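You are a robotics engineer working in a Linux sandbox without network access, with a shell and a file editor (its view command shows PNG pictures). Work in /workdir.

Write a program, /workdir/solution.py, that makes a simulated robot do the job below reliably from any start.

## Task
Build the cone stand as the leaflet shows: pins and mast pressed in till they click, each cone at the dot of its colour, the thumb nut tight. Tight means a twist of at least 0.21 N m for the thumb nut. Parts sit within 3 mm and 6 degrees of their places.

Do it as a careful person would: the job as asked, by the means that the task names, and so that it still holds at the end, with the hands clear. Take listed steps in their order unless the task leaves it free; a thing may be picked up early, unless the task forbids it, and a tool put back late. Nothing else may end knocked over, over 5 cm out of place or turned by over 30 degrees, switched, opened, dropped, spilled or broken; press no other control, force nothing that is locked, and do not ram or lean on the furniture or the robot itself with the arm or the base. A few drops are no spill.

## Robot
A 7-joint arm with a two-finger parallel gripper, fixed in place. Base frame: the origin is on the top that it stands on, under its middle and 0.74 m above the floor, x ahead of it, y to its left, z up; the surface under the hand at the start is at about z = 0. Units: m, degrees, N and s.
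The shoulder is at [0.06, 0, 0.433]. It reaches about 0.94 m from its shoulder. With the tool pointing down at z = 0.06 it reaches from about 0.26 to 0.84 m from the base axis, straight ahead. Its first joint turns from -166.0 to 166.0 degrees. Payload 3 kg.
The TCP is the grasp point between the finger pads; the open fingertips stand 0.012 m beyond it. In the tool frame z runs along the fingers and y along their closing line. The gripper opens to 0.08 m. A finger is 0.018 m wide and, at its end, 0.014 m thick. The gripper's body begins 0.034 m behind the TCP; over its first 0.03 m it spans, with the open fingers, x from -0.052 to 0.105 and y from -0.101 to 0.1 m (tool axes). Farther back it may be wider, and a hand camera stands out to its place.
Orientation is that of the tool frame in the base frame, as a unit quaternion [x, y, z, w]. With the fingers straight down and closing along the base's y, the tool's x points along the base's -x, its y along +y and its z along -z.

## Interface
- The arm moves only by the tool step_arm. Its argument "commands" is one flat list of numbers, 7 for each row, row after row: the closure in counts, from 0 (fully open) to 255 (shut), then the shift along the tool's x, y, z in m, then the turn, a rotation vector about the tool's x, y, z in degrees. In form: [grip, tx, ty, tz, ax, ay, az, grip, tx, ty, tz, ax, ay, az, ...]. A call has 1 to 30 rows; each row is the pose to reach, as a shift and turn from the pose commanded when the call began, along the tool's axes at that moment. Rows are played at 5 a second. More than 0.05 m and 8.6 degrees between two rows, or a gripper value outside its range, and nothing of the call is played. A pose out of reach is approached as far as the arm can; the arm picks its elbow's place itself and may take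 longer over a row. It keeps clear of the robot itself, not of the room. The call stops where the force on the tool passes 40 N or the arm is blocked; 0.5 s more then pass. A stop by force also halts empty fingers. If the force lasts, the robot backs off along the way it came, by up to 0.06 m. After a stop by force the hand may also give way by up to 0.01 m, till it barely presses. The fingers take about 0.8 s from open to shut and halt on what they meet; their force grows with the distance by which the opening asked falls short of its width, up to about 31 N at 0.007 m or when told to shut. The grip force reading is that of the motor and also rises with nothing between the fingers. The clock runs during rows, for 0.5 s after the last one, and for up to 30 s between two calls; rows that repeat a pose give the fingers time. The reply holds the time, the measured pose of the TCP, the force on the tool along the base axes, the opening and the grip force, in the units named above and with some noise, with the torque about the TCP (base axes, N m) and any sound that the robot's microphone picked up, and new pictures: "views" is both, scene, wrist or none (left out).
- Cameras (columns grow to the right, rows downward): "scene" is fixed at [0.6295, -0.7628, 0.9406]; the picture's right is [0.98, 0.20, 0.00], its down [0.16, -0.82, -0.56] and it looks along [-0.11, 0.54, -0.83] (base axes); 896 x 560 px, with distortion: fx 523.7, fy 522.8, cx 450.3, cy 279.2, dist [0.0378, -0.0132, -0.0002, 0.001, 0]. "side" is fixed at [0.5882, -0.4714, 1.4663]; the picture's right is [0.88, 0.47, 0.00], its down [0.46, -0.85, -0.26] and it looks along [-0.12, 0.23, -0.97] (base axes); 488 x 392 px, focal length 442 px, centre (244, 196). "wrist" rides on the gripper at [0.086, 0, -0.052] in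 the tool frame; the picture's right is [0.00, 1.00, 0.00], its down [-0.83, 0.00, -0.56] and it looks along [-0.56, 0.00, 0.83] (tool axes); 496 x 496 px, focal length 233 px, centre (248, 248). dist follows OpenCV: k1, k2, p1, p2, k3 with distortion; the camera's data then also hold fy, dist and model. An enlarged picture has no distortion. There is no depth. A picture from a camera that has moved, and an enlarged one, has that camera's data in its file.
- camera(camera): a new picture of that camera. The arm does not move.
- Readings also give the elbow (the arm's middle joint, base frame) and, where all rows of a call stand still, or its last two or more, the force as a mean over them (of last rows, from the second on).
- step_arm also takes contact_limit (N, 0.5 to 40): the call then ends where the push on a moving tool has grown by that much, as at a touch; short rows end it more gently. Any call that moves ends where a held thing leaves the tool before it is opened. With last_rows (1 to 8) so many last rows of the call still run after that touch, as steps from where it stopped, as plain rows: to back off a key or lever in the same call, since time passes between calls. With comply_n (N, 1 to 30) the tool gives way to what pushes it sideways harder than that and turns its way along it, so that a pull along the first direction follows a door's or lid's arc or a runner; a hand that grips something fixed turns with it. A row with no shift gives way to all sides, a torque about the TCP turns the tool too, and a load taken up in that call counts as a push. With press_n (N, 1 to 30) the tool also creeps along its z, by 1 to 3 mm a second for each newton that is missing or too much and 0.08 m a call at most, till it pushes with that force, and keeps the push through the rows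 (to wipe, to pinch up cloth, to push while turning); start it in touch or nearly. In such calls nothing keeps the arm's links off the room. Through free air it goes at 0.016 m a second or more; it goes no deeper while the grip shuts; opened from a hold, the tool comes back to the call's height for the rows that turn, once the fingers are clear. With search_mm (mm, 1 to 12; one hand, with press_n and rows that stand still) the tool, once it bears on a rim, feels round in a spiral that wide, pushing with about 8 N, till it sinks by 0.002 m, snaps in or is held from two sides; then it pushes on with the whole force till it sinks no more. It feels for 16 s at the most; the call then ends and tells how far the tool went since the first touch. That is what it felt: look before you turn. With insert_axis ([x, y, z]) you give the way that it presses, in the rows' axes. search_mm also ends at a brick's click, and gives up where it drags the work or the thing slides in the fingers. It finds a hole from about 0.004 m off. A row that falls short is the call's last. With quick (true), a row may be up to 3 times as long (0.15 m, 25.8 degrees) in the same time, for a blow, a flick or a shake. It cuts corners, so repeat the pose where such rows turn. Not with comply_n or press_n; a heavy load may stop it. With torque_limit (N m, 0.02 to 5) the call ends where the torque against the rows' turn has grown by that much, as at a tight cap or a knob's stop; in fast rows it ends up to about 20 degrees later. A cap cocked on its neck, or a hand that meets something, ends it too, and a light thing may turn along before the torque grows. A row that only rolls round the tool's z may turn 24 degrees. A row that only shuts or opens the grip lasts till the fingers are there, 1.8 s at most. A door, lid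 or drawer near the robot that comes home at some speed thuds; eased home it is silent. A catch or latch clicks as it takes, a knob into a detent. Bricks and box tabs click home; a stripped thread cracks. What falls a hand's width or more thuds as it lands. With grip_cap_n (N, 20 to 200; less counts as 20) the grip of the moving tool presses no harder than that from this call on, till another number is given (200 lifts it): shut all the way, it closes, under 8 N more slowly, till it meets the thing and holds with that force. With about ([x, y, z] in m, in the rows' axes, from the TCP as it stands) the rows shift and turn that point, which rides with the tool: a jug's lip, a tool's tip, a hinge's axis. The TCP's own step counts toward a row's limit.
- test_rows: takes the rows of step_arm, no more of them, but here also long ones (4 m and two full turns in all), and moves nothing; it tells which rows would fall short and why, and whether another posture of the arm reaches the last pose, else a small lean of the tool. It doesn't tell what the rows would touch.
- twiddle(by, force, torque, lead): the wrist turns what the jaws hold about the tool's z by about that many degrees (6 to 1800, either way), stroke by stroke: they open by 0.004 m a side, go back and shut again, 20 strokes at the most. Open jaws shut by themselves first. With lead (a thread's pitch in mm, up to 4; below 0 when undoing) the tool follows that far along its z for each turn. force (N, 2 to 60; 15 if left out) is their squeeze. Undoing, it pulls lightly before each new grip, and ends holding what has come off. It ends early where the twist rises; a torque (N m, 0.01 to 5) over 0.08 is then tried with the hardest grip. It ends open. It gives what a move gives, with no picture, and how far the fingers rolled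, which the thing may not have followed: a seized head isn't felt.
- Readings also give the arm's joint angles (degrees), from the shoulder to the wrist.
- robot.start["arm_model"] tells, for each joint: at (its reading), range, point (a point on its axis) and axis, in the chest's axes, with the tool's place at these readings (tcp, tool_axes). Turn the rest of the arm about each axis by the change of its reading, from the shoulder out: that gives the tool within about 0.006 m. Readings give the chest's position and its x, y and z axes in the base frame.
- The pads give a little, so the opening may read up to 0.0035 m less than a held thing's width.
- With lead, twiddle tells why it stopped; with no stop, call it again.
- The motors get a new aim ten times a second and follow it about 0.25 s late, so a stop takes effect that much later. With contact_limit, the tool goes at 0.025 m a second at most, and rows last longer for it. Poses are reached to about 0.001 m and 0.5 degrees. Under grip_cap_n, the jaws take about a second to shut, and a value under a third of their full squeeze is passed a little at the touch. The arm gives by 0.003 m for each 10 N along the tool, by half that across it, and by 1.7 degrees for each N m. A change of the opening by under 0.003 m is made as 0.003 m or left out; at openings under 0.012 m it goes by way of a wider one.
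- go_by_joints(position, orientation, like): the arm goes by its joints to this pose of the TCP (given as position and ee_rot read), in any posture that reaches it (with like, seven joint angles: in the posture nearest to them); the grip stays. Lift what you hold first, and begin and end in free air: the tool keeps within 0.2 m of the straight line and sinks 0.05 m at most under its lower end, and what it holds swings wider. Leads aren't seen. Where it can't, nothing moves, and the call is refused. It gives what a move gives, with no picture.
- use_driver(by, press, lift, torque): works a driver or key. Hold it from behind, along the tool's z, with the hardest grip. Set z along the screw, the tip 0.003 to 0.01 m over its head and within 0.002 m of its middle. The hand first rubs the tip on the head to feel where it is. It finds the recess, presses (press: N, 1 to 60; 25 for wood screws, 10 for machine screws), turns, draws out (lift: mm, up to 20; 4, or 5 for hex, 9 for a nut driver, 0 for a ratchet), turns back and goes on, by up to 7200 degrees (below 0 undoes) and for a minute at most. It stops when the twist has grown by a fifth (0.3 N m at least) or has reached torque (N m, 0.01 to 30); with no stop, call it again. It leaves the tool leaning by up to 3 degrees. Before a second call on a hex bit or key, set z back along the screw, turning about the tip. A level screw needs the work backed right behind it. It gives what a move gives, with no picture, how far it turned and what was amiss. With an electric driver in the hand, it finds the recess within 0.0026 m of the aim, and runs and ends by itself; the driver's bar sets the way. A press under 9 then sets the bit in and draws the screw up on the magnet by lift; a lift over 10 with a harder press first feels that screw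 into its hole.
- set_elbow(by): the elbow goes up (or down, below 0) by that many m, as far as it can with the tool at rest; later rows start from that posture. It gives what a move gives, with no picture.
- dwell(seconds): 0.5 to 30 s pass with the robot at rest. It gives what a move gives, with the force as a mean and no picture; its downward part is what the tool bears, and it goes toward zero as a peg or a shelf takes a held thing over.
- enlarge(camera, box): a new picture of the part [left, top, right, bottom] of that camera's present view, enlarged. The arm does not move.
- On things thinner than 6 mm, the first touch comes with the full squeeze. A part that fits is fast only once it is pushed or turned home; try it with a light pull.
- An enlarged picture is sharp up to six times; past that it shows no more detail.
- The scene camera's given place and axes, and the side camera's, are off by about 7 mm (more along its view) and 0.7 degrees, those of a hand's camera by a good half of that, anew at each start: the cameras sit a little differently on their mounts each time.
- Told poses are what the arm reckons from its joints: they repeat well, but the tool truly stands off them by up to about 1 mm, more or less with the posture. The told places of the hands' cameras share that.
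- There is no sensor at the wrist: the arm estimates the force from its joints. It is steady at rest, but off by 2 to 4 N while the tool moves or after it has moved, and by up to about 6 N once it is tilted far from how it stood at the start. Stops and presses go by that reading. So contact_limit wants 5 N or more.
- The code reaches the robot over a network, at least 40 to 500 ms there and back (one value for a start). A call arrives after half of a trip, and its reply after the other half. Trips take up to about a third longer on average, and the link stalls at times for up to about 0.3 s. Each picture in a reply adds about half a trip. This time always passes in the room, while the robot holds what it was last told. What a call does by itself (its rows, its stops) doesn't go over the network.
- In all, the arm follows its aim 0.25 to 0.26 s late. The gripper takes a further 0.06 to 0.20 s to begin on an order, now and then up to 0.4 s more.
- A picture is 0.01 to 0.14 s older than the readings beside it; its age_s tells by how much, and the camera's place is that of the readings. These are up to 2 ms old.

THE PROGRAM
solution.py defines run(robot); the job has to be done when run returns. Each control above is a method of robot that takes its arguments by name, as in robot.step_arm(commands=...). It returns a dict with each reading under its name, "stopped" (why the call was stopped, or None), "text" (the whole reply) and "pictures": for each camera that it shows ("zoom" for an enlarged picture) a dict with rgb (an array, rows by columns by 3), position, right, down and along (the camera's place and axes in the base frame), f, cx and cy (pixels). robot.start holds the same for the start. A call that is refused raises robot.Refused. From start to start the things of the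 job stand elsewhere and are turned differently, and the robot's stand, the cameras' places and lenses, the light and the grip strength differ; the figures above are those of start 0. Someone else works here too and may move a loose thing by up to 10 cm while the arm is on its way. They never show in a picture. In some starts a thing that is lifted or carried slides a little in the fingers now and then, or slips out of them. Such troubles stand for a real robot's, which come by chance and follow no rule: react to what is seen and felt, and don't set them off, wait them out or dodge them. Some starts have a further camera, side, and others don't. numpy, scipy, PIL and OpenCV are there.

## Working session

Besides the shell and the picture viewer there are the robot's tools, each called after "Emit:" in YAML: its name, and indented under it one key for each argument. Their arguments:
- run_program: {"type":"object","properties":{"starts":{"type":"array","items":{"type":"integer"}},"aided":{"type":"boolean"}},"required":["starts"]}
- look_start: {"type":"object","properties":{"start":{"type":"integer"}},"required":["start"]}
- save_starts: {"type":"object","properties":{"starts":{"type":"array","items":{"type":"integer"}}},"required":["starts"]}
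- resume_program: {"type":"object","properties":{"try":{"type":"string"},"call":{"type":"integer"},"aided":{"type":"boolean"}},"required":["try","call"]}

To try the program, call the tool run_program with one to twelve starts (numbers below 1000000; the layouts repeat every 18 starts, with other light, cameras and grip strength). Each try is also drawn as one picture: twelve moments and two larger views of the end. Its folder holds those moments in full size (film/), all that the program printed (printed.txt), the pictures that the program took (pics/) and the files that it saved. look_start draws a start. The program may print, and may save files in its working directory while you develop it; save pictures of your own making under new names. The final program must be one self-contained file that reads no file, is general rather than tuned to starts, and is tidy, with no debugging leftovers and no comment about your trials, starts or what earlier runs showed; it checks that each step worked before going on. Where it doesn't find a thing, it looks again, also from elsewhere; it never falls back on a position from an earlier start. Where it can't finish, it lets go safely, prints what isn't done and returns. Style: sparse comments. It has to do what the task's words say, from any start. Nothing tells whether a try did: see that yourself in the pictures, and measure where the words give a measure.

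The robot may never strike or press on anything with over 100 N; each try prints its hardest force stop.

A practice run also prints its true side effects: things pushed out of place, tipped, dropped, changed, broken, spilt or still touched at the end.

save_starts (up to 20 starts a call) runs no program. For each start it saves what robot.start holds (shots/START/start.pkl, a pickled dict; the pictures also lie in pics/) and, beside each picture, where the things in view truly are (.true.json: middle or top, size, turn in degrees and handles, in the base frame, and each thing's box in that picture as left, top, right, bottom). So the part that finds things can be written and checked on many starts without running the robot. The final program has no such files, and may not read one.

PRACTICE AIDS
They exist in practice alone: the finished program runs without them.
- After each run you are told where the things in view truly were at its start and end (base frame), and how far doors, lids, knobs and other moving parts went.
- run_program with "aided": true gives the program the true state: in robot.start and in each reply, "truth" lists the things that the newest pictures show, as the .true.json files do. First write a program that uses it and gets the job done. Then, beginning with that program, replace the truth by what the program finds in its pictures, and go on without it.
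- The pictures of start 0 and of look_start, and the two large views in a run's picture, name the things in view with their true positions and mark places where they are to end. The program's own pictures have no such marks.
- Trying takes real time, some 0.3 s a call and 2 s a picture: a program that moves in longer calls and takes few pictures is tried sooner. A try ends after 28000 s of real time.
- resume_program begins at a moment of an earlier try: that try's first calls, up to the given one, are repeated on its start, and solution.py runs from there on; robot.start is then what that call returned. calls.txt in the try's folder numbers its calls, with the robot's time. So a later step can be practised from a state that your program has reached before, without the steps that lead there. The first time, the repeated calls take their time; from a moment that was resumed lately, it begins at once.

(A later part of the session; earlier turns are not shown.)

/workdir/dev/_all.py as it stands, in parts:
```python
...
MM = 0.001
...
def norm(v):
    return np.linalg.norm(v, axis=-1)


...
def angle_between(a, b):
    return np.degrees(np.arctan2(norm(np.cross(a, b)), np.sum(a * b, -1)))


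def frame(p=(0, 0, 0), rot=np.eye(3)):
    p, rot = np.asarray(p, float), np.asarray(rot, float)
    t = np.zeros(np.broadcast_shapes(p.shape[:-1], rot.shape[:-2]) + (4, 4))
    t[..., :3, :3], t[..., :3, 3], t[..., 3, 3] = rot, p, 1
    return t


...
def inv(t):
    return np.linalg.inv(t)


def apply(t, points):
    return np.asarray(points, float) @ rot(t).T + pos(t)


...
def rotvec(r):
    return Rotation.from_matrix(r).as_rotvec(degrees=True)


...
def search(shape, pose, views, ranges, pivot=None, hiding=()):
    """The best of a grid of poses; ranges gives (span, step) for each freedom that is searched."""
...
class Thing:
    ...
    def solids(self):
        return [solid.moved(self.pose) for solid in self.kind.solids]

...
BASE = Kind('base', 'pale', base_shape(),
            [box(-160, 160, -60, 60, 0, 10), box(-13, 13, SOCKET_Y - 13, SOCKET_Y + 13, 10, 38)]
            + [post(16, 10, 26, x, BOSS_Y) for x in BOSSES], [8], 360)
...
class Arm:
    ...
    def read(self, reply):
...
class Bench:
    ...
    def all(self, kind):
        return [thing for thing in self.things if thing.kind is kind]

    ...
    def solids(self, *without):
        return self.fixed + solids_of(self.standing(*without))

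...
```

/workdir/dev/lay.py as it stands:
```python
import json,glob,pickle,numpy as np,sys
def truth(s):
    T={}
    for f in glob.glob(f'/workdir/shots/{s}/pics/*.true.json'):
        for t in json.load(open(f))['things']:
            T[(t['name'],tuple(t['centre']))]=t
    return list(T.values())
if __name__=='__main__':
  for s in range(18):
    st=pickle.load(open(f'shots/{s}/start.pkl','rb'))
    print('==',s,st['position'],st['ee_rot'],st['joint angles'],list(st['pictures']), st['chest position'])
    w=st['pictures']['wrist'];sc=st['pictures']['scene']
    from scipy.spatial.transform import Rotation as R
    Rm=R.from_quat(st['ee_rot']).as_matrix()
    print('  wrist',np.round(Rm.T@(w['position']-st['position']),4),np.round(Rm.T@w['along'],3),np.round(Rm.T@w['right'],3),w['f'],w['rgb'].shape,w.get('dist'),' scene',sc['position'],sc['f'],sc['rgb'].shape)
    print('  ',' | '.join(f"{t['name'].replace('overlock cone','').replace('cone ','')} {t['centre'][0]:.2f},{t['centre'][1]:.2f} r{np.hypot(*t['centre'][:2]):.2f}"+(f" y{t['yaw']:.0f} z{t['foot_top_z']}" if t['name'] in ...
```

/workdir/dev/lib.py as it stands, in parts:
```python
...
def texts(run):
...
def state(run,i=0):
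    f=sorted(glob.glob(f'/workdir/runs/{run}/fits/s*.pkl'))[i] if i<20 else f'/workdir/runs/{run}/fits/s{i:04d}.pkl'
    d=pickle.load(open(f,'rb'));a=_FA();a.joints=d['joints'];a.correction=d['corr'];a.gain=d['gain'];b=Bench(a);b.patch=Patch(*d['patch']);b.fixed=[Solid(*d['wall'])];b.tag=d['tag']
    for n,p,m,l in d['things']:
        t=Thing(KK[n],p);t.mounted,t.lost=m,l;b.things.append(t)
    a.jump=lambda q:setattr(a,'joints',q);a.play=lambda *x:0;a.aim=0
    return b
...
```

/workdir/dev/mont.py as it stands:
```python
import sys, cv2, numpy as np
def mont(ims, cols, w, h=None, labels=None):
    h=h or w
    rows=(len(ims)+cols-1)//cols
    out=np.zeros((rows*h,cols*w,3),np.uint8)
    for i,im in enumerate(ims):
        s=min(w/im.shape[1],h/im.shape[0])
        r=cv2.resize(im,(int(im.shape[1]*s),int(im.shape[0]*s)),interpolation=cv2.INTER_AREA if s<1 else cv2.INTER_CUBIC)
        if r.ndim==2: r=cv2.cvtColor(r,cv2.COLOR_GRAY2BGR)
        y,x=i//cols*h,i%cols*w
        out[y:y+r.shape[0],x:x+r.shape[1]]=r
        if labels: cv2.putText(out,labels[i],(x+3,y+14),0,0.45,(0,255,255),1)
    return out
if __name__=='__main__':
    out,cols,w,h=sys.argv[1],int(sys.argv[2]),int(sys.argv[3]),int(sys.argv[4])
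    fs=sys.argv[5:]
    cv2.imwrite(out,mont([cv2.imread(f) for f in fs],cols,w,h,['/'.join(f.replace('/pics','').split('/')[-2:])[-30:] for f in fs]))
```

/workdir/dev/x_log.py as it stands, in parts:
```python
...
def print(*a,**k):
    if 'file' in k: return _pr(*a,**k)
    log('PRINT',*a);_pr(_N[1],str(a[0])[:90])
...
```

Emit:
run_program:
  starts: [821,840,897,1098,1119,1138,1158,1179,1198,1223]

```text
start 821: the program ran to its end; ended at 937 s after 558 calls; force stops 0; side effects: none; picture: runs/021_start821/film.png
truly, at the start (base frame, m): cone stand base middle [0.451, 0.219, 0.019], turned -2.0 degrees; cone seat middle [0.13, 0.486, 0.014], turned -66.0 degrees; yellow overlock cone middle [0.798, 0.151, 0.055], turned 103.0 degrees; cone seat middle [0.465, 0.0, 0.014], turned -19.0 degrees; green overlock cone middle [0.706, 0.113, 0.055], turned 17.0 degrees; cone seat middle [0.173, 0.134, 0.014], turned -8.0 degrees; red overlock cone middle [0.861, 0.264, 0.055], turned -159.0 degrees; cone seat middle [0.34, 0.502, 0.014], turned -142.0 degrees; blue overlock cone middle [0.674, 0.248, 0.055], turned -10.0 degrees; thread guide middle [0.445, 0.091, 0.01], turned 2.0 degrees; thick washer middle [0.447, 0.353, 0.004], turned 94.0 degrees; spool pin middle [0.081, 0.288, 0.055], turned -5.0 degrees; spool pin middle [0.12, 0.285, 0.055], turned -5.0 degrees; spool pin middle [0.16, 0.282, 0.055], turned -5.0 degrees; spool pin middle [0.2, 0.278, 0.055], turned -5.0 degrees; square mast middle [0.245, 0.274, 0.115], turned -5.0 degrees
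truly, at the end (base frame, m): cone stand base middle [0.451, 0.219, 0.019], turned -2.0 degrees; cone seat middle [0.491, 0.206, 0.04], turned 157.0 degrees; yellow overlock cone middle [0.334, 0.21, 0.085], turned -33.0 degrees; cone seat middle [0.568, 0.203, 0.04], turned 91.0 degrees; green overlock cone middle [0.412, 0.208, 0.085], turned -30.0 degrees; cone seat middle [0.335, 0.21, 0.04], turned -93.0 degrees; red overlock cone middle [0.491, 0.206, 0.085], turned 5.0 degrees; cone seat middle [0.412, 0.208, 0.04], turned -15.0 degrees; blue overlock cone middle [0.569, 0.203, 0.085], turned -26.0 degrees; thread guide middle [0.452, 0.235, 0.2], turned -2.0 degrees; thick washer middle [0.453, 0.259, 0.214], turned -118.0 degrees; spool pin middle [0.334, 0.21, 0.06], turned -136.0 degrees; spool pin middle [0.412, 0.208, 0.06], turned -114.0 degrees; spool pin middle [0.49, 0.206, 0.06], turned -106.0 degrees; spool pin middle [0.568, 0.204, 0.06], turned -152.0 degrees; square mast middle [0.452, 0.259, 0.12], turned -92.0 degrees
556 The stand is built; the thumb nut bore a twist of 0.30 N m.

start 840: the program ran to its end; ended at 1327 s after 774 calls; force stops 3, the hardest at 65 N; side effects: none; picture: runs/021_start840/film.png
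truly, at the start (base frame, m): cone stand base middle [0.353, -0.29, 0.019], turned -49.0 degrees; cone seat middle [0.115, -0.253, 0.014], turned 51.0 degrees; yellow overlock cone middle [0.472, -0.732, 0.055], turned 31.0 degrees; cone seat middle [0.034, -0.215, 0.014], turned -164.0 degrees; green overlock cone middle [0.223, -0.659, 0.055], turned -5.0 degrees; cone seat middle [-0.057, -0.326, 0.014], turned -164.0 degrees; red overlock cone middle [0.669, -0.585, 0.055], turned 23.0 degrees; cone seat middle [0.18, -0.127, 0.014], turned 157.0 degrees; blue overlock cone middle [0.468, -0.494, 0.055], turned 178.0 degrees; thread guide middle [0.256, -0.377, 0.01], turned -43.0 degrees; thick washer middle [0.115, -0.457, 0.004], turned -151.0 degrees; spool pin middle [0.233, 0.125, 0.055], turned -79.0 degrees; spool pin middle [0.241, 0.086, 0.055], turned -79.0 degrees; spool pin middle [0.248, 0.047, 0.055], turned -79.0 degrees; spool pin middle [0.256, 0.008, 0.055], turned -79.0 degrees; square mast middle [0.265, -0.037, 0.115], turned -79.0 degrees
truly, at the end (base frame, m): cone stand base middle [0.353, -0.29, 0.019], turned -49.0 degrees; cone seat middle [0.319, -0.268, 0.04], turned 60.0 degrees; yellow overlock cone middle [0.268, -0.209, 0.085], turned -138.0 degrees; cone seat middle [0.37, -0.327, 0.04], turned -147.0 degrees; green overlock cone middle [0.319, -0.268, 0.085], turned -84.0 degrees; cone seat middle [0.42, -0.386, 0.04], turned -80.0 degrees; red overlock cone middle [0.37, -0.327, 0.085], turned -145.0 degrees; cone seat middle [0.268, -0.208, 0.04], turned -153.0 degrees; blue overlock cone middle [0.42, -0.386, 0.085], turned 42.0 degrees; thread guide middle [0.366, -0.279, 0.2], turned -50.0 degrees; thick washer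 middle [0.384, -0.263, 0.214], turned -164.0 degrees; spool pin middle [0.268, -0.208, 0.06], turned -124.0 degrees; spool pin middle [0.319, -0.268, 0.06], turned 138.0 degrees; spool pin middle [0.369, -0.327, 0.06], turned 101.0 degrees; spool pin middle [0.42, -0.386, 0.06], turned -145.0 degrees; square mast middle [0.384, -0.264, 0.12], turned -139.0 degrees
202 pin: the arm was stopped on its way: the held thing left the tool; the commanded pose is n
240 pin: the hand did not get to it: stopped in row 11: the force on the tool passed its limit
251 pin: the hand did not get to it: stopped in row 11: the force on the tool changed by as mu
290 pin: the hand did not get to it: stopped in row 11: the force on the tool changed by as mu
301 pin: the hand did not get to it: stopped in row 10: the force on the tool passed its limit
312 pin: the hand did not get to it: stopped in row 11: the force on the tool passed its limit
771 The stand is built; the thumb nut bore a twist of 0.34 N m.

start 897: the program ran to its end; ended at 1028 s after 611 calls; force stops 0; side effects: none; picture: runs/021_start897/film.png
truly, at the start (base frame, m): cone stand base middle [0.468, 0.322, 0.019], turned 2.0 degrees; cone seat middle [0.033, 0.536, 0.014], turned -56.0 degrees; yellow overlock cone middle [0.83, 0.093, 0.055], turned -32.0 degrees; cone seat middle [0.213, 0.097, 0.014], turned 38.0 degrees; green overlock cone middle [0.788, 0.234, 0.055], turned 119.0 degrees; cone seat middle [0.218, 0.188, 0.014], turned -157.0 degrees; red overlock cone middle [0.896, 0.26, 0.055], turned -148.0 degrees; cone seat middle [0.433, 0.47, 0.014], turned -74.0 degrees; blue overlock cone middle [0.701, 0.262, 0.055], turned -76.0 degrees; thread guide middle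 [0.417, 0.095, 0.01], turned -74.0 degrees; thick washer middle [0.266, 0.285, 0.004], turned 65.0 degrees; spool pin middle [0.094, 0.383, 0.055], turned 11.0 degrees; spool pin middle [0.134, 0.39, 0.055], turned 11.0 degrees; spool pin middle [0.173, 0.398, 0.055], turned 11.0 degrees; spool pin middle [0.212, 0.406, 0.055], turned 11.0 degrees; square mast middle [0.256, 0.415, 0.115], turned 11.0 degrees
truly, at the end (base frame, m): cone stand base middle [0.468, 0.322, 0.019], turned 2.0 degrees; cone seat middle [0.585, 0.314, 0.04], turned -158.0 degrees; yellow overlock cone middle [0.351, 0.306, 0.085], turned -165.0 degrees; cone seat middle [0.429, 0.309, 0.04], turned -73.0 degrees; green overlock cone middle [0.429, 0.309, 0.085], turned -74.0 degrees; cone seat middle [0.351, 0.306, 0.04], turned -147.0 degrees; red overlock cone middle [0.508, 0.311, 0.085], turned 26.0 degrees; cone seat middle [0.507, 0.311, 0.04], turned -94.0 degrees; blue overlock cone middle [0.586, 0.315, 0.085], turned 121.0 degrees; thread guide middle [0.467, 0.339, 0.2], turned 2.0 degrees; thick washer middle [0.466, 0.363, 0.214], turned -46.0 degrees; spool pin middle [0.585, 0.315, 0.06], turned -118.0 degrees; square mast middle [0.466, 0.362, 0.12], turned 2.0 degrees; thumb nut middle [0.466, 0.362, 0.225], turned 132.0 degrees
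609 The stand is built; the thumb nut bore a twist of 0.29 N m.

start 1098: the program ran to its end; ended at 974 s after 602 calls; force stops 0; side effects: none; picture: runs/021_start1098/film.png
truly, at the start (base frame, m): cone stand base middle [0.5, -0.174, 0.019], turned -44.0 degrees; cone seat middle [0.279, -0.028, 0.014], turned -78.0 degrees; yellow overlock cone middle [0.626, -0.557, 0.055], turned 34.0 degrees; cone seat middle [0.18, 0.202, 0.014], turned -174.0 degrees; green overlock cone middle [0.536, -0.428, 0.055], turned -159.0 degrees; cone seat middle [0.432, 0.24, 0.014], turned 64.0 degrees; red overlock cone middle [0.789, -0.464, 0.055], turned -37.0 degrees; cone seat middle [0.526, -0.019, 0.014], turned 66.0 degrees; blue overlock cone middle [0.62, -0.37, 0.055], turned -144.0 degrees; thread guide middle [0.384, -0.244, 0.01], turned -40.0 degrees; thick washer middle [0.377, -0.422, 0.004], turned -84.0 degrees; spool pin middle [0.279, 0.124, 0.055], turned -45.0 degrees; spool pin middle [0.308, 0.096, 0.055], turned -45.0 degrees; spool pin middle [0.336, 0.067, 0.055], turned -45.0 degrees; spool pin middle [0.364, 0.039, 0.055], turned -45.0 degrees; square mast middle [0.396, 0.007, 0.115], turned -45.0 degrees
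truly, at the end (base frame, m): cone stand base middle [0.5, -0.174, 0.019], turned -44.0 degrees; cone seat middle [0.408, -0.101, 0.04], turned -137.0 degrees; yellow overlock cone middle [0.408, -0.101, 0.085], turned -159.0 degrees; cone seat middle [0.575, -0.264, 0.04], turned 157.0 degrees; green overlock cone middle [0.464, -0.155, 0.085], turned -53.0 degrees; cone seat middle [0.464, -0.155, 0.04], turned 146.0 degrees; red overlock cone middle [0.519, -0.21, 0.085], turned 158.0 degrees; cone seat middle [0.519, -0.209, 0.04], turned 22.0 degrees; blue overlock cone middle [0.575, -0.264, 0.085], turned 82.0 degrees; thread guide middle [0.511, -0.163, 0.2], turned -44.0 degrees; thick washer middle [0.528, -0.145, 0.214], turned -17.0 degrees; spool pin middle [0.408, -0.101, 0.06], turned 103.0 degrees; spool pin middle [0.463, -0.155, 0.06], turned 148.0 degrees; spool pin middle [0.519, -0.21, 0.06], turned 122.0 degrees; spool pin middle [0.575, -0.264, 0.06], turned -158.0 degrees; square mast middle [0.528, -0.145, 0.12], turned -134.0 degrees
598 The stand is built; the thumb nut bore a twist of 0.50 N m.

start 1119: the program ran to its end; ended at 995 s after 588 calls; force stops 1, the hardest at 70 N; side effects: none; picture: runs/021_start1119/film.png
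truly, at the start (base frame, m): cone stand base middle [0.24, -0.492, 0.019], turned -87.0 degrees; cone seat middle [0.217, 0.07, 0.014], turned -81.0 degrees; yellow overlock cone middle [0.059, -0.825, 0.055], turned 56.0 degrees; cone seat middle [0.01, -0.166, 0.014], turned -62.0 degrees; green overlock cone middle [-0.023, -0.557, 0.055], turned 166.0 degrees; cone seat middle [0.363, -0.275, 0.014], turned 176.0 degrees; red overlock cone middle [0.188, -0.849, 0.055], turned 105.0 degrees; cone seat middle [0.102, -0.242, 0.014], turned -177.0 degrees; blue overlock cone middle [0.124, -0.722, 0.055], turned -76.0 degrees; thread guide middle [0.016, -0.362, 0.01], turned 19.0 degrees; thick washer middle [0.252, -0.741, 0.004], turned -16.0 degrees; spool pin middle [0.2, -0.062, 0.055], turned -71.0 degrees; spool pin middle [0.212, -0.1, 0.055], turned -71.0 degrees; spool pin middle [0.225, -0.138, 0.055], turned -71.0 degrees; spool pin middle [0.238, -0.176, 0.055], turned -71.0 degrees; square mast middle [0.252, -0.219, 0.115], turned -71.0 degrees
truly, at the end (base frame, m): cone stand base middle [0.24, -0.492, 0.019], turned -87.0 degrees; cone seat middle [0.23, -0.532, 0.04], turned 78.0 degrees; yellow overlock cone middle [0.222, -0.377, 0.085], turned -137.0 degrees; cone seat middle [0.226, -0.455, 0.04], turned 16.0 degrees; green overlock cone middle [0.226, -0.455, 0.085], turned -87.0 degrees; cone seat middle [0.222, -0.377, 0.04], turned 14.0 degrees; red overlock cone middle [0.23, -0.533, 0.085], turned -27.0 degrees; cone seat middle [0.233, -0.61, 0.04], turned -106.0 degrees; blue overlock cone middle [0.233, -0.611, 0.085], turned 2.0 degrees; thread guide middle [0.256, -0.492, 0.2], turned -88.0 degrees; thick washer middle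 [0.28, -0.49, 0.214], turned 93.0 degrees; spool pin middle [0.222, -0.376, 0.06], turned -116.0 degrees; spool pin middle [0.226, -0.454, 0.06], turned -115.0 degrees; spool pin middle [0.23, -0.532, 0.06], turned -162.0 degrees; spool pin middle [0.234, -0.61, 0.06], turned 107.0 degrees; square mast middle [0.28, -0.49, 0.12], turned -87.0 degrees
583 The stand is built; the thumb nut bore a twist of 0.33 N m.

start 1138: the program ran to its end; ended at 924 s after 567 calls; force stops 0; side effects: none; picture: runs/021_start1138/film.png
truly, at the start (base frame, m): cone stand base middle [0.479, 0.24, 0.019], turned -9.0 degrees; cone seat middle [0.222, 0.202, 0.014], turned -81.0 degrees; yellow overlock cone middle [0.83, 0.156, 0.055], turned 59.0 degrees; cone seat middle [0.418, -0.063, 0.014], turned 127.0 degrees; green overlock cone middle [0.727, -0.014, 0.055], turned 69.0 degrees; cone seat middle [0.225, 0.38, 0.014], turned 38.0 degrees; red overlock cone middle [0.84, 0.289, 0.055], turned -22.0 degrees; cone seat middle [0.19, 0.493, 0.014], turned 1.0 degrees; blue overlock cone middle [0.709, 0.255, 0.055], turned -141.0 degrees; thread guide middle [0.404, 0.097, 0.01], turned 3.0 degrees; thick washer middle [0.572, 0.052, 0.004], turned 127.0 degrees; spool pin middle [0.06, 0.285, 0.055], turned 0.0 degrees; spool pin middle [0.1, 0.285, 0.055], turned 0.0 degrees; spool pin middle [0.14, 0.285, 0.055], turned 0.0 degrees; spool pin middle [0.18, 0.285, 0.055], turned 0.0 degrees; square mast middle [0.225, 0.285, 0.115], turned 0.0 degrees
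truly, at the end (base frame, m): cone stand base middle [0.479, 0.24, 0.019], turned -9.0 degrees; cone seat middle [0.361, 0.246, 0.04], turned 53.0 degrees; yellow overlock cone middle [0.361, 0.247, 0.085], turned -116.0 degrees; cone seat middle [0.515, 0.222, 0.04], turned 178.0 degrees; green overlock cone middle [0.439, 0.234, 0.085], turned -134.0 degrees; cone seat middle [0.593, 0.21, 0.04], turned -89.0 degrees; red overlock cone middle [0.516, 0.223, 0.085], turned 132.0 degrees; cone seat middle [0.439, 0.234, 0.04], turned 136.0 degrees; blue overlock cone middle [0.594, 0.21, 0.085], turned 76.0 degrees; thread guide middle [0.481, 0.256, 0.2], turned -9.0 degrees; thick washer middle [0.485, 0.28, 0.214], turned 141.0 degrees; spool pin middle [0.361, 0.246, 0.06], turned -113.0 degrees; spool pin middle [0.516, 0.222, 0.06], turned -114.0 degrees; square mast middle [0.485, 0.28, 0.12], turned -98.0 degrees; thumb nut middle [0.485, 0.28, 0.225], turned -170.0 degrees
565 The stand is built; the thumb nut bore a twist of 0.39 N m.

start 1158: the program ran to its end; ended at 1112 s after 597 calls; force stops 0; side effects: none; picture: runs/021_start1158/film.png
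truly, at the start (base frame, m): cone stand base middle [0.628, 0.005, 0.019], turned -160.0 degrees; cone seat middle [0.262, -0.062, 0.014], turned 145.0 degrees; yellow overlock cone middle [0.738, -0.488, 0.055], turned 65.0 degrees; cone seat middle [0.529, 0.176, 0.014], turned -44.0 degrees; green overlock cone middle [0.535, -0.457, 0.055], turned -155.0 degrees; cone seat middle [0.374, 0.344, 0.014], turned -92.0 degrees; red overlock cone middle [0.805, -0.437, 0.055], turned -62.0 degrees; cone seat middle [0.449, 0.207, 0.014], turned -53.0 degrees; blue overlock cone middle [0.795, -0.32, 0.055], turned 113.0 degrees; thread guide middle [0.449, -0.271, 0.01], turned 44.0 degrees; thick washer middle [0.39, -0.149, 0.004], turned 132.0 degrees; spool pin middle [0.244, 0.145, 0.055], turned -22.0 degrees; spool pin middle [0.281, 0.13, 0.055], turned -22.0 degrees; spool pin middle [0.318, 0.115, 0.055], turned -22.0 degrees; spool pin middle [0.355, 0.1, 0.055], turned -22.0 degrees; square mast middle [0.397, 0.083, 0.115], turned -22.0 degrees
truly, at the end (base frame, m): cone stand base middle [0.628, 0.004, 0.019], turned -160.0 degrees; cone seat middle [0.734, 0.055, 0.04], turned -30.0 degrees; yellow overlock cone middle [0.734, 0.055, 0.085], turned 85.0 degrees; cone seat middle [0.66, 0.029, 0.04], turned -85.0 degrees; green overlock cone middle [0.66, 0.028, 0.085], turned 134.0 degrees; cone seat middle [0.587, 0.002, 0.04], turned -20.0 degrees; red overlock cone middle [0.587, 0.002, 0.085], turned 41.0 degrees; cone seat middle [0.514, -0.024, 0.04], turned 124.0 degrees; blue overlock cone middle [0.514, -0.024, 0.085], turned 141.0 degrees; thread guide middle [0.633, -0.011, 0.2], turned -161.0 degrees; thick washer middle [0.641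, -0.034, 0.214], turned 83.0 degrees; spool pin middle [0.734, 0.055, 0.06], turned 70.0 degrees; spool pin middle [0.66, 0.029, 0.06], turned -43.0 degrees; spool pin middle [0.587, 0.002, 0.06], turned 48.0 degrees; spool pin middle [0.514, -0.024, 0.06], turned 124.0 degrees; square mast middle [0.641, -0.033, 0.12], turned 20.0 degrees
593 The stand is built; the thumb nut bore a twist of 0.28 N m.

start 1179: the program ran to its end; ended at 1113 s after 598 calls; force stops 0; side effects: none; picture: runs/021_start1179/film.png
truly, at the start (base frame, m): cone stand base middle [0.523, -0.171, 0.019], turned 135.0 degrees; cone seat middle [0.3, -0.291, 0.014], turned -150.0 degrees; yellow overlock cone middle [0.651, -0.534, 0.055], turned 27.0 degrees; cone seat middle [0.156, -0.31, 0.014], turned 35.0 degrees; green overlock cone middle [0.617, -0.395, 0.055], turned 36.0 degrees; cone seat middle [0.241, 0.057, 0.014], turned -49.0 degrees; red overlock cone middle [0.765, -0.413, 0.055], turned 97.0 degrees; cone seat middle [0.237, -0.083, 0.014], turned -159.0 degrees; blue overlock cone middle [0.69, -0.321, 0.055], turned 175.0 degrees; thread guide middle [0.372, -0.236, 0.01], turned -45.0 degrees; thick washer middle [0.588, -0.007, 0.004], turned 84.0 degrees; spool pin middle [0.238, 0.21, 0.055], turned -46.0 degrees; spool pin middle [0.266, 0.181, 0.055], turned -46.0 degrees; spool pin middle [0.294, 0.152, 0.055], turned -46.0 degrees; spool pin middle [0.322, 0.124, 0.055], turned -46.0 degrees; square mast middle [0.353, 0.091, 0.115], turned -46.0 degrees
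truly, at the end (base frame, m): cone stand base middle [0.523, -0.171, 0.019], turned 136.0 degrees; cone seat middle [0.448, -0.081, 0.04], turned 1.0 degrees; yellow overlock cone middle [0.615, -0.244, 0.085], turned 42.0 degrees; cone seat middle [0.615, -0.244, 0.04], turned 72.0 degrees; green overlock cone middle [0.56, -0.19, 0.085], turned -38.0 degrees; cone seat middle [0.504, -0.135, 0.04], turned 137.0 degrees; red overlock cone middle [0.503, -0.135, 0.085], turned 82.0 degrees; cone seat middle [0.56, -0.19, 0.04], turned 36.0 degrees; blue overlock cone middle [0.448, -0.081, 0.085], turned 70.0 degrees; thread guide middle [0.512, -0.182, 0.2], turned 136.0 degrees; thick washer middle [0.495, -0.2, 0.214], turned -141.0 degrees; spool pin middle [0.615, -0.244, 0.06], turned -107.0 degrees; spool pin middle [0.56, -0.19, 0.06], turned -106.0 degrees; spool pin middle [0.504, -0.135, 0.06], turned -52.0 degrees; spool pin middle [0.448, -0.08, 0.06], turned -46.0 degrees; square mast middle [0.495, -0.199, 0.12], turned -134.0 degrees
596 The stand is built; the thumb nut bore a twist of 0.54 N m.

start 1198: the program ran to its end; ended at 1060 s after 662 calls; force stops 0; side effects: none; picture: runs/021_start1198/film.png
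truly, at the start (base frame, m): cone stand base middle [0.443, 0.45, 0.019], turned -89.0 degrees; cone seat middle [0.19, 0.193, 0.014], turned 35.0 degrees; yellow overlock cone middle [0.862, 0.261, 0.055], turned 121.0 degrees; cone seat middle [0.295, 0.037, 0.014], turned -165.0 degrees; green overlock cone middle [0.617, 0.327, 0.055], turned -85.0 degrees; cone seat middle [0.29, 0.4, 0.014], turned -128.0 degrees; red overlock cone middle [0.818, 0.362, 0.055], turned -71.0 degrees; cone seat middle [0.398, 0.077, 0.014], turned -77.0 degrees; blue overlock cone middle [0.725, 0.344, 0.055], turned 55.0 degrees; thread guide middle [0.603, 0.069, 0.01], turned -158.0 degrees; thick washer middle [0.384, 0.239, 0.004], turned -176.0 degrees; spool pin middle [0.033, 0.326, 0.055], turned 25.0 degrees; spool pin middle [0.07, 0.343, 0.055], turned 25.0 degrees; spool pin middle [0.106, 0.36, 0.055], turned 25.0 degrees; spool pin middle [0.142, 0.377, 0.055], turned 25.0 degrees; square mast middle [0.183, 0.396, 0.115], turned 25.0 degrees
truly, at the end (base frame, m): cone stand base middle [0.443, 0.45, 0.019], turned -89.0 degrees; cone seat middle [0.43, 0.489, 0.04], turned -177.0 degrees; yellow overlock cone middle [0.43, 0.567, 0.085], turned 133.0 degrees; cone seat middle [0.429, 0.567, 0.04], turned 93.0 degrees; green overlock cone middle [0.431, 0.489, 0.085], turned -127.0 degrees; cone seat middle [0.434, 0.333, 0.04], turned 24.0 degrees; red overlock cone middle [0.433, 0.412, 0.085], turned -84.0 degrees; cone seat middle [0.432, 0.411, 0.04], turned 56.0 degrees; blue overlock cone middle [0.435, 0.333, 0.085], turned 101.0 degrees; thread guide middle [0.46, 0.451, 0.2], turned -89.0 degrees; thick washer middle [0.484, 0.451, 0.214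], turned -100.0 degrees; spool pin middle [0.429, 0.567, 0.06], turned -166.0 degrees; spool pin middle [0.43, 0.489, 0.06], turned 45.0 degrees; spool pin middle [0.432, 0.411, 0.06], turned 52.0 degrees; spool pin middle [0.434, 0.333, 0.06], turned 92.0 degrees; square mast middle [0.483, 0.451, 0.12], turned -89.0 degrees
277 seat: it is no longer where it was
402 green cone: the arm was stopped on its way: the held thing left the tool; the commanded po
660 The stand is built; the thumb nut bore a twist of 0.43 N m.

start 1223: the program ran to its end; ended at 1050 s after 638 calls; force stops 0; side effects: none; picture: runs/021_start1223/film.png
truly, at the start (base frame, m): cone stand base middle [0.49, 0.372, 0.019], turned -86.0 degrees; cone seat middle [0.453, -0.033, 0.014], turned -172.0 degrees; yellow overlock cone middle [0.874, 0.017, 0.055], turned 101.0 degrees; cone seat middle [0.355, -0.02, 0.014], turned 46.0 degrees; green overlock cone middle [0.579, 0.062, 0.055], turned -78.0 degrees; cone seat middle [0.121, 0.336, 0.014], turned -86.0 degrees; red overlock cone middle [0.877, 0.134, 0.055], turned -110.0 degrees; cone seat middle [0.222, 0.199, 0.014], turned 148.0 degrees; blue overlock cone middle [0.794, 0.31, 0.055], turned -15.0 degrees; thread guide middle [0.482, 0.154, 0.01], turned 1.0 degrees; thick washer middle [0.677, 0.18, 0.004], turned -52.0 degrees; spool pin middle [0.205, 0.376, 0.055], turned 4.0 degrees; spool pin middle [0.245, 0.379, 0.055], turned 4.0 degrees; spool pin middle [0.285, 0.382, 0.055], turned 4.0 degrees; spool pin middle [0.325, 0.384, 0.055], turned 4.0 degrees; square mast middle [0.37, 0.387, 0.115], turned 4.0 degrees
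truly, at the end (base frame, m): cone stand base middle [0.49, 0.372, 0.019], turned -86.0 degrees; cone seat middle [0.486, 0.254, 0.04], turned -132.0 degrees; yellow overlock cone middle [0.471, 0.488, 0.085], turned -60.0 degrees; cone seat middle [0.481, 0.332, 0.04], turned 4.0 degrees; green overlock cone middle [0.476, 0.41, 0.085], turned 31.0 degrees; cone seat middle [0.475, 0.41, 0.04], turned -83.0 degrees; red overlock cone middle [0.481, 0.332, 0.085], turned -1.0 degrees; cone seat middle [0.471, 0.487, 0.04], turned 157.0 degrees; blue overlock cone middle [0.486, 0.254, 0.085], turned 64.0 degrees; thread guide middle [0.506, 0.373, 0.2], turned -87.0 degrees; thick washer middle [0.53, 0.374, 0.214], turned 27.0 degrees; spool pin middle [0.47, 0.488, 0.06], turned -132.0 degrees; spool pin middle [0.475, 0.41, 0.06], turned -138.0 degrees; spool pin middle [0.48, 0.332, 0.06], turned 145.0 degrees; spool pin middle [0.485, 0.254, 0.06], turned 86.0 degrees; square mast middle [0.53, 0.374, 0.12], turned 4.0 degrees
160 pin: lifting it was stopped: stopped in row 6: the held thing left the tool; the commanded
636 The stand is built; the thumb nut bore a twist of 0.26 N m.
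```

```bash
cd /workdir && cp -r src dev/src_021; cat > /tmp/a.py <<'E'
exec(open('/workdir/dev/lib.py').read())
T=texts('021_start1119')
n0=[n for n,d in T.items() if any('passed its limit' in str(k)+str(v) for k,v in d.items())]
print(n0)
for n in range(n0[0]-6,n0[0]+3):
    d=T[n]; print(n,d['args'][:70],d.get('position'),d.get('wrist_force'),d.get('mean force'),d.get('heard'),d.get('opening'))
print({k:v for k,v in T[n0[0]].items() if 'stop' in k})
E
python /tmp/a.py; grep -E "PRINT|TAKE|FOUND|SWEEP|TOUCH" runs/021_start840/log.txt | awk '$1>=190 && $1<=345' | cut -c1-260; grep TAKE runs/021_start1119/log.txt | tail -4
```

```text
[478]
472 472 step_arm {} [ 0.2798 -0.4911  0.2372] [-2.4  0.6 -2.3] None None 0.0099
473 473 step_arm {'contact_limit': 10} [ 0.2802 -0.4918  0.2061] [0.4 2.8 5.2] None None 0.0099
474 474 step_arm {} [ 0.28   -0.4921  0.2061] [0.7 2.9 7.3] None None 0.0099
475 475 step_arm {} [ 0.2807 -0.4929  0.2059] [ 0.4  2.8 11.1] None None 0.0099
476 476 step_arm {} [ 0.2807 -0.4931  0.2058] [ 0.4  2.7 13.2] None None 0.0099
477 477 step_arm {} [ 0.2809 -0.4935  0.2061] [ 1.   2.2 14.7] None None 0.0099
478 478 step_arm {} [ 0.28   -0.4918  0.2047] [-2.   2.   0.1] None snap 0.0099
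479 479 step_arm {} [ 0.28   -0.4919  0.2047] [-0.9  1.4 -0.6] None None 0.0099
480 480 step_arm {} [ 0.28   -0.492   0.2046] [ 1.1 -0.4 -1.8] [ 0.45  0.16 -1.35] None 0.0258
{'stops so far': '1, the hardest at 70 N', 'stopped in row 3': 'the force on the tool passed its limit at 70 N (the readings are from after the stop); the commanded pose is now the measured one'}
 202 PRINT pin: the arm was stopped on its way: the held thing left the tool; the commanded pose is now the measured one
 231 FOUND pin [ 223.9  -292.45    9.41] tilt 85
 234 TAKE pin [ 178.95 -313.89    4.92] lean 85 slant 0 cost 9.8
 240 PRINT pin: the hand did not get to it: stopped in row 11: the force on the tool passed its limit at 65 N (the readings are from after the stop); the commanded pose is now the measured one
 245 TAKE pin [ 179.67 -314.15    4.92] lean 85 slant 0 cost 14.1
 251     step_arm {'contact_limit': 12} [ 247.7 -280.9   22.4] F [ 1.  -1.3  0.9] op 23.9 stopped in row 11: TOUCH {'stops so far': '1, the hardest at 65 N'}
 251 PRINT pin: the hand did not get to it: stopped in row 11: the force on the tool changed by as much as was asked; the commanded pose now lies on the row's line, as far along as the tool got
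 281 FOUND pin [ 223.78 -292.31    9.76] tilt 84
 284 TAKE pin [ 178.98 -313.9     4.59] lean 84 slant 0 cost 24.1
 290     step_arm {'contact_limit': 12} [ 247.5 -280.5   22.2] F [0.2 0.4 0.6] op 23.9 stopped in row 11: TOUCH {'stops so far': '1, the hardest at 65 N'}
 290 PRINT pin: the hand did not get to it: stopped in row 11: the force on the tool changed by as much as was asked; the commanded pose now lies on the row's line, as far along as the tool got
 295 TAKE pin [ 179.11 -314.01    4.59] lean 84 slant 0 cost 30.2
 301 PRINT pin: the hand did not get to it: stopped in row 10: the force on the tool passed its limit at 40 N (the readings are from after the stop); the commanded pose is now the measured one
 306 TAKE pin [ 178.97 -313.78    4.59] lean 84 slant 0 cost 38.1
 312 PRINT pin: the hand did not get to it: stopped in row 11: the force on the tool passed its limit at 40 N (the readings are from after the stop); the commanded pose is now the measured one
 317 TAKE pin [ 179.1  -313.83    4.59] lean 84 slant 0 cost 45.8
 339     step_arm {'contact_limit': 10} [ 366.3 -331.7   90.9] F [-1.  -1.1 -3.4] op 7.1 stopped in row 8: TOUCH {'stops so far': '3, the hardest at 65 N'}
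 453 TAKE mast [ 252.35 -218.8     5.  ] lean 16 slant 16 cost 1.5
 485 TAKE thread guide [   7.75 -341.1     0.  ] lean 0 slant 0 cost 1.5
 512 TAKE washer [ 253.17 -740.38    0.  ] lean 32 slant 32 cost 6.5
 539 TAKE thumb nut [ 137.29 -581.73    0.  ] lean 0 slant 0 cost 2.6
```

```bash
cd /workdir && cat > dev/t_snap.py <<'E'
exec(open('/workdir/dev/lib.py').read())
P=[]
for r in sorted(os.listdir('runs')):
    if r[:3]<sys.argv[1] or not os.path.exists(f'runs/{r}/texts.txt'): continue
    T=texts(r)
    for n,d in T.items():
        if 'snap' in str(d.get('heard','')) and 'position' in T[n-1]:
            a=T[n-1]; dp=(d['position']-a['position'])*1000
            m=re.search(r'limit at (\d+) N',' '.join(str(v) for v in d.values()))
            k=n-1
            while 'contact_limit' not in T[k]['args'] and k>n-20: k-=1
            if 'contact_limit' in d['args']: k=n
            R=Rotation.from_quat(d['ee_rot']).as_matrix(); R0=Rotation.from_quat(a['ee_rot']).as_matrix()
            row=(r[:3],r[9:].rjust(4),'steps %d'%(n-k),'lat %.1f (tool x %.1f y %.1f) dz %.1f'%(norm(dp[:2]),dp[:2]@R[:2,0],dp[:2]@R[:2,1],dp[2]),'rot %.1f'%norm(rotvec(R0.T@R)),'F',a['wrist_force'],d['wrist_force'],'lean %d'%angle_between(R[:,2],-Z),m.group(1) if m else '')
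            if d['position'][2]>.15: print(*row)
            elif n>k: P.append((norm(dp[:2]),dp[2],a['wrist_force'][2],bool(m)))
            else: P.append((np.nan,)*3+(bool(m),))
P=np.array(P);print('pins',len(P),np.nanmean(P,0),np.nanmax(abs(P),0))
E
python dev/t_snap.py 014
```

```text
014   23 steps 3 lat 0.5 (tool x 0.5 y -0.2) dz -1.2 rot 0.2 F [-0.2  1.1 11.5] [-3.1  1.4 13.7] lean 0 
014   38 steps 4 lat 1.2 (tool x 0.2 y 1.2) dz -1.7 rot 0.2 F [-0.8  0.1 13.7] [-1.8 -3.3 -0.9] lean 0 50
014   44 steps 8 lat 1.4 (tool x 0.9 y -1.1) dz -0.8 rot 0.4 F [-2.3 -1.9 21.2] [-5.8 -5.3 21.9] lean 0 
014   47 steps 5 lat 1.8 (tool x 1.7 y -0.7) dz -1.1 rot 0.1 F [ 0.2  0.4 13.8] [-3.4 -1.6 14.9] lean 7 
015   30 steps 4 lat 0.2 (tool x 0.1 y -0.2) dz -1.2 rot 0.2 F [-0.9  0.  10. ] [-4.7  2.2 14.2] lean 13 
015   38 steps 5 lat 1.4 (tool x 0.1 y -1.4) dz -1.1 rot 0.1 F [-2.8 -0.5 14.4] [-4.7 -6.  17.6] lean 0 
015   57 steps 5 lat 0.8 (tool x 0.8 y 0.2) dz -1.2 rot 0.3 F [-2.4  1.4 13.4] [-3.2  6.2 15.7] lean 16 
016  127 steps 5 lat 1.4 (tool x -0.7 y 1.2) dz -1.2 rot 0.2 F [ 1.7 -1.7 10.9] [-0.3 -3.6 12.4] lean 0 
016  148 steps 8 lat 1.1 (tool x 0.7 y -0.9) dz -1.0 rot 0.1 F [-2.  -0.9 20.1] [-6.5 -3.3 22. ] lean 7 
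016  187 steps 5 lat 0.5 (tool x 0.4 y -0.3) dz -1.0 rot 0.1 F [-2.1  1.3 13.7] [-5.6 -0.3 15. ] lean 7 
017  319 steps 5 lat 0.8 (tool x -0.5 y 0.6) dz -1.7 rot 0.2 F [-0.4 -1.8 20.4] [-3.4  1.6 23. ] lean 15 
018  326 steps 6 lat 0.9 (tool x 0.4 y 0.9) dz -1.3 rot 0.2 F [-1.4  1.3 17.3] [-3.4 -0.3 17.8] lean 0 
018  347 steps 3 lat 0.9 (tool x -0.1 y 0.4) dz -1.1 rot 0.3 F [-2.9  0.3 24.1] [-5.6  0.5 25.3] lean 80 
018  386 steps 9 lat 1.2 (tool x -1.1 y 0.5) dz -1.0 rot 0.1 F [-1.9 -0.5 21.4] [-5.3 -3.8 25.6] lean 0 
018  407 steps 4 lat 1.1 (tool x -0.7 y 0.8) dz -1.0 rot 0.1 F [-1.8 -0.8 10.5] [-3.8 -2.7 13.4] lean 0 
018  429 steps 8 lat 2.4 (tool x 1.1 y -2.1) dz -1.2 rot 0.1 F [-1.7 -1.5 18.4] [-5.  -8.3 20.4] lean 0 
019  540 steps 7 lat 1.0 (tool x 1.0 y -0.1) dz -1.9 rot 0.2 F [ 0.1 -0.7 21.6] [-4.8  3.7 21.2] lean 7 
019  562 steps 5 lat 1.7 (tool x 0.9 y -1.5) dz -2.1 rot 0.2 F [ 1.9  0.4 16.4] [-1.6 -3.6 17. ] lean 7 
019  582 steps 5 lat 1.2 (tool x 1.2 y 0.2) dz -1.6 rot 0.2 F [-0.3  3.1 16.4] [-5.7  2.3 15.8] lean 7 
019  603 steps 5 lat 1.1 (tool x 1.0 y -0.2) dz -1.2 rot 0.2 F [-3.2  1.1 12.1] [-7.1  2.1 15.3] lean 15 
019  622 steps 7 lat 0.9 (tool x -0.8 y 0.5) dz -1.6 rot 0.2 F [-1.6 -1.9 22.3] [-3.1 -2.7 24.4] lean 0 
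019  646 steps 4 lat 0.3 (tool x -0.1 y 0.3) dz -1.3 rot 0.2 F [ 0.9 -0.6 13.4] [-2.5 -3.4 15.8] lean 0 
019  665 steps 7 lat 1.8 (tool x 1.1 y 1.5) dz -1.7 rot 0.3 F [-0.9 -1.4 16.3] [-7.4 -5.1 18.5] lean 0 
019  669 steps 5 lat 1.9 (tool x -1.7 y 0.8) dz -1.4 rot 0.3 F [-1.7  0.7 14.1] [-1.   0.3 -3.5] lean 16 40
020  721 steps 5 lat 1.9 (tool x -1.7 y 0.7) dz -1.1 rot 0.1 F [-1.8 -1.8 16.2] [-5.2 -4.7 18.6] lean 0 
020  740 steps 6 lat 0.8 (tool x 0.5 y -0.7) dz -1.1 rot 0.2 F [-2.1 -0.2 20.3] [-6.5 -4.2 23.5] lean 0 
020  761 steps 5 lat 0.8 (tool x 0.6 y -0.5) dz -0.8 rot 0.2 F [-0.9  1.1 17.5] [-5.   2.1 19.2] lean 0 
020  781 steps 6 lat 1.8 (tool x 1.0 y -1.5) dz -1.7 rot 0.1 F [-1.4  0.4 22.7] [-1.6 -0.4  3.2] lean 7 45
020  800 steps 6 lat 2.2 (tool x -1.9 y 1.2) dz -1.0 rot 0.3 F [-2.6  0.6 17.4] [-7.8 -4.7 22. ] lean 1 
020  859 steps 3 lat 1.5 (tool x -1.4 y 0.2) dz -1.2 rot 0.1 F [-0.9  4.2 11.2] [-3.3  8.6 16.4] lean 15 
020  878 steps 8 lat 2.8 (tool x -0.0 y 2.8) dz -2.6 rot 0.2 F [-2.  -0.5 19.2] [-6.  -1.9 18.9] lean 0 
020  897 steps 4 lat 1.0 (tool x 0.6 y -0.8) dz -1.1 rot 0.1 F [-0.3 -1.9 13.6] [-3.5 -6.3 17.5] lean 0 
021 1098 steps 7 lat 1.6 (tool x 1.1 y -1.1) dz -1.2 rot 0.1 F [-1.   0.5 17.5] [-6.   0.8 20. ] lean 7 
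021 1119 steps 5 lat 1.9 (tool x 1.7 y -0.8) dz -1.4 rot 0.2 F [ 1.   2.2 14.7] [-2.   2.   0.1] lean 15 70
021 1138 steps 3 lat 1.1 (tool x 0.6 y -0.9) dz -1.3 rot 0.2 F [-2.7 -0.8 12.5] [-4.1 -4.5 14. ] lean 7 
021 1158 steps 8 lat 1.8 (tool x 1.6 y 0.7) dz -1.6 rot 0.2 F [-1.4 -0.7 19.3] [-7.  -1.  22.6] lean 7 
021 1179 steps 5 lat 1.3 (tool x 1.2 y -0.3) dz -1.7 rot 0.2 F [-0.8 -0.9 10.6] [-5.5  0.5 14.5] lean 16 
021 1198 steps 7 lat 1.3 (tool x 1.2 y 0.6) dz -0.9 rot 0.1 F [-1.9 -0.7 17. ] [-4.4 -3.7 20.6] lean 0 
021 1223 steps 9 lat 2.1 (tool x 0.9 y 1.9) dz -0.7 rot 0.2 F [-1.1 -0.8 21. ] [-9.3 -6.5 26.9] lean 0 
021  821 steps 6 lat 1.1 (tool x 0.8 y -0.8) dz -1.6 rot 0.0 F [ 0.2  0.4 16.2] [-3.  -0.8 17.1] lean 7 
021  840 steps 5 lat 1.9 (tool x -1.6 y -0.2) dz -1.2 rot 0.1 F [-1.3 -0.2 18.2] [-5.6  1.8 19.8] lean 31 
021  897 steps 4 lat 0.9 (tool x 0.3 y 0.9) dz -1.0 rot 0.0 F [ 0.4 -0.4 13.6] [-4.5 -3.  17.3] lean 0 
pins 204 [ 0.2683 -1.5985  8.875   0.    ] [ 0.8246  5.4    29.1     0.    ]
```

```bash
cd /workdir && cat > /tmp/a.py <<'E'
exec(open('/workdir/dev/lib.py').read())
A=[];S=[]
for r in sorted(os.listdir('runs')):
    if r[:3]<'014' or not os.path.exists(f'runs/{r}/texts.txt'): continue
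    T=texts(r)
    for n,d in T.items():
        m=re.search(r'limit at (\d+) N',' '.join(str(v) for v in d.values()))
        if m: S.append((r[:3]+r[9:].rjust(5),d['args'].split(' ',1)[1][:34],int(d['position'][2]*1000),int(m.group(1))))
        if 'snap' in str(d.get('heard','')) and d['position'][2]>.15 and r[:3]>='018':
            k=n-1
            while 'contact_limit' not in T[k]['args']: k-=1
            h=max(j for j in range(k) if j in T and T[j]['call']=='enlarge'); h=max(j for j in range(h) if T.get(j,{}).get('call')=='step_arm')
            A.append([norm((d['position']-T[j]['position'])[:2])*1000 for j in (n-1,k,h)]+[norm((T[n-1]['position']-T[k]['position'])[:2])*1000])
print('post-snap vs: pre-snap, touch, hover; drift',np.mean(A,0),np.max(A,0))
for s in S: print(s)
r='021_start840';T=texts(r);b=state(r,234)
plate=b.all(BASE)[0].solids[0]
for n in (251,290):
    d=T[n];tool=frame(d['position'],Rotation.from_quat(d['ee_rot']).as_matrix())
    C=np.array([(x*9,s*(11.95+y),12) for s in(-1,1) for x in(-1,1) for y in(0,14)])*MM
    print(np.round(apply(inv(b.all(BASE)[0].pose)@tool,C)*1000,1).tolist())
print([ (n,T[n]['position']) for n in range(318,326) if 'position' in T[n]][-3:])
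E
python /tmp/a.py
```

```text
post-snap vs: pre-snap, touch, hover; drift [1.4386 0.7116 1.2325 1.7639] [2.8    1.7088 2.3431 3.015 ]
('014   38', 'step_arm {}', 202, 50)
('017  276', 'step_arm {}', 76, 52)
('019  669', 'step_arm {}', 206, 40)
('020  781', 'step_arm {}', 203, 45)
('021 1119', 'step_arm {}', 204, 70)
('021  840', "step_arm {'contact_limit': 12}", 22, 65)
('021  840', "step_arm {'contact_limit': 12}", 22, 40)
('021  840', "step_arm {'contact_limit': 12}", 22, 40)Traceback (most recent call last):
  File "/tmp/a.py", line 16, in <module>
    r='021_start840';T=texts(r);b=state(r,234)
                                  ~~~~~^^^^^^^
  File "<string>", line 45, in state
FileNotFoundError: [Errno 2] No such file or directory: '/workdir/runs/021_start840/fits/s0234.pkl'
```

```bash
cd /workdir && ls runs/021_start840/fits | grep '^s0[23]' | tr '\n' ' '; cat > /tmp/a.py <<'E'
exec(open('/workdir/dev/lib.py').read())
r='021_start840';T=texts(r);b=state(r,231)
for n in (251,290,323):
    d=T[n];tool=frame(d['position'],Rotation.from_quat(d['ee_rot']).as_matrix())
    C=np.array([(x*9,s*(d['opening']*500+y),12) for s in(-1,1) for x in(-1,1) for y in(0,14)])*MM
    print(n,d['opening'],np.round(apply(inv(b.all(BASE)[0].pose)@tool,C)*1000,1).tolist())
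E
python /tmp/a.py; sed -n 1,60p dev/t_fall.py
```

```text
s0204.pkl s0253.pkl s0349.pkl s0386.pkl _n=__name__;__name__='x';exec(open('/workdir/dev/t_plan.py').read());__name__=_n
def setup(seed):
    rng=np.random.default_rng(seed);b=layout(seed%18);S=leaflet_steps(b,THREADS);i=rng.integers(16)
    for st in S[:i]: st.thing.pose=st.goal
    st=S[i];th=st.thing;k=th.kind;a=pos(th.pose);g=pos(st.goal)
    tilt=k.lying if k in(PIN,MAST,SEAT) or k in CONES else rng.choice([0,0,180 if k is NUT else 167 if k is GUIDE else 0])
    for _ in range(999):
        c=(a+rng.uniform()*(g-a)+rng.normal(0,.05,3))*(1,1,0);A=turn(Z,rng.uniform(0,360))@turn(X,tilt)
        p=frame(c-A@k.middle,A);E=k.shape.edges[:,:3] if tilt else k.points;p=shifted(p,-apply(p,E)[:,2].min()*Z)
        if S[0].base.solids[0].distance(c+.005*Z)<0: p=shifted(p,.0102*Z)
        P=np.vstack([apply(p,E),apply(p,k.points)[apply(p,k.points)[:,2]>apply(p,E)[:,2].min()]])
        if min(s.distance(P).min() for s in b.solids(th)+ROBOT_STAND)>0 and np.all(abs(apply(inv(b.patch.pose),c)[:2])<b.patch.half-.02): break
    th.pose=p;return b,st,i,tilt
def one3(seed):
    t0=time.time();b,st,i,tilt=setup(seed);c=st.thing.points.mean(0)
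    return f'{seed:3d} {i} {st.thing.kind.name[:4]} t{tilt} {np.round(c,2)} '+do(b,st)+f' {time.time()-t0:.0f}s'
if __name__=='__main__':
    from multiprocessing import Pool
    with Pool(2) as p:
        for o in p.imap(one3,eval(sys.argv[1])): print(o,flush=True)Traceback (most recent call last):
  File "/tmp/a.py", line 2, in <module>
    r='021_start840';T=texts(r);b=state(r,231)
                                  ~~~~~^^^^^^^
  File "<string>", line 45, in state
FileNotFoundError: [Errno 2] No such file or directory: '/workdir/runs/021_start840/fits/s0231.pkl'
```

```bash
cd /workdir && sed -i 's/state(r,231)/state(r,253)/' /tmp/a.py && python /tmp/a.py
```

```text
251 0.0239 [[-89.0, -79.8, 10.4], [-102.6, -76.4, 10.4], [-84.6, -62.4, 10.4], [-98.2, -59.0, 10.4], [-65.9, -85.7, 10.4], [-52.3, -89.1, 10.4], [-61.5, -68.2, 10.4], [-47.9, -71.6, 10.4]]
290 0.0239 [[-89.5, -79.6, 10.2], [-103.1, -76.2, 10.3], [-85.1, -62.2, 10.3], [-98.7, -58.7, 10.4], [-66.4, -85.5, 10.1], [-52.8, -89.0, 10.0], [-61.9, -68.1, 10.2], [-48.4, -71.5, 10.1]]
323 0.0239 [[-89.0, -81.1, 6.1], [-102.5, -77.5, 6.1], [-84.4, -63.7, 6.0], [-97.9, -60.1, 6.0], [-65.9, -87.3, 6.2], [-52.4, -90.8, 6.2], [-61.3, -69.9, 6.1], [-47.8, -73.4, 6.1]]
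```

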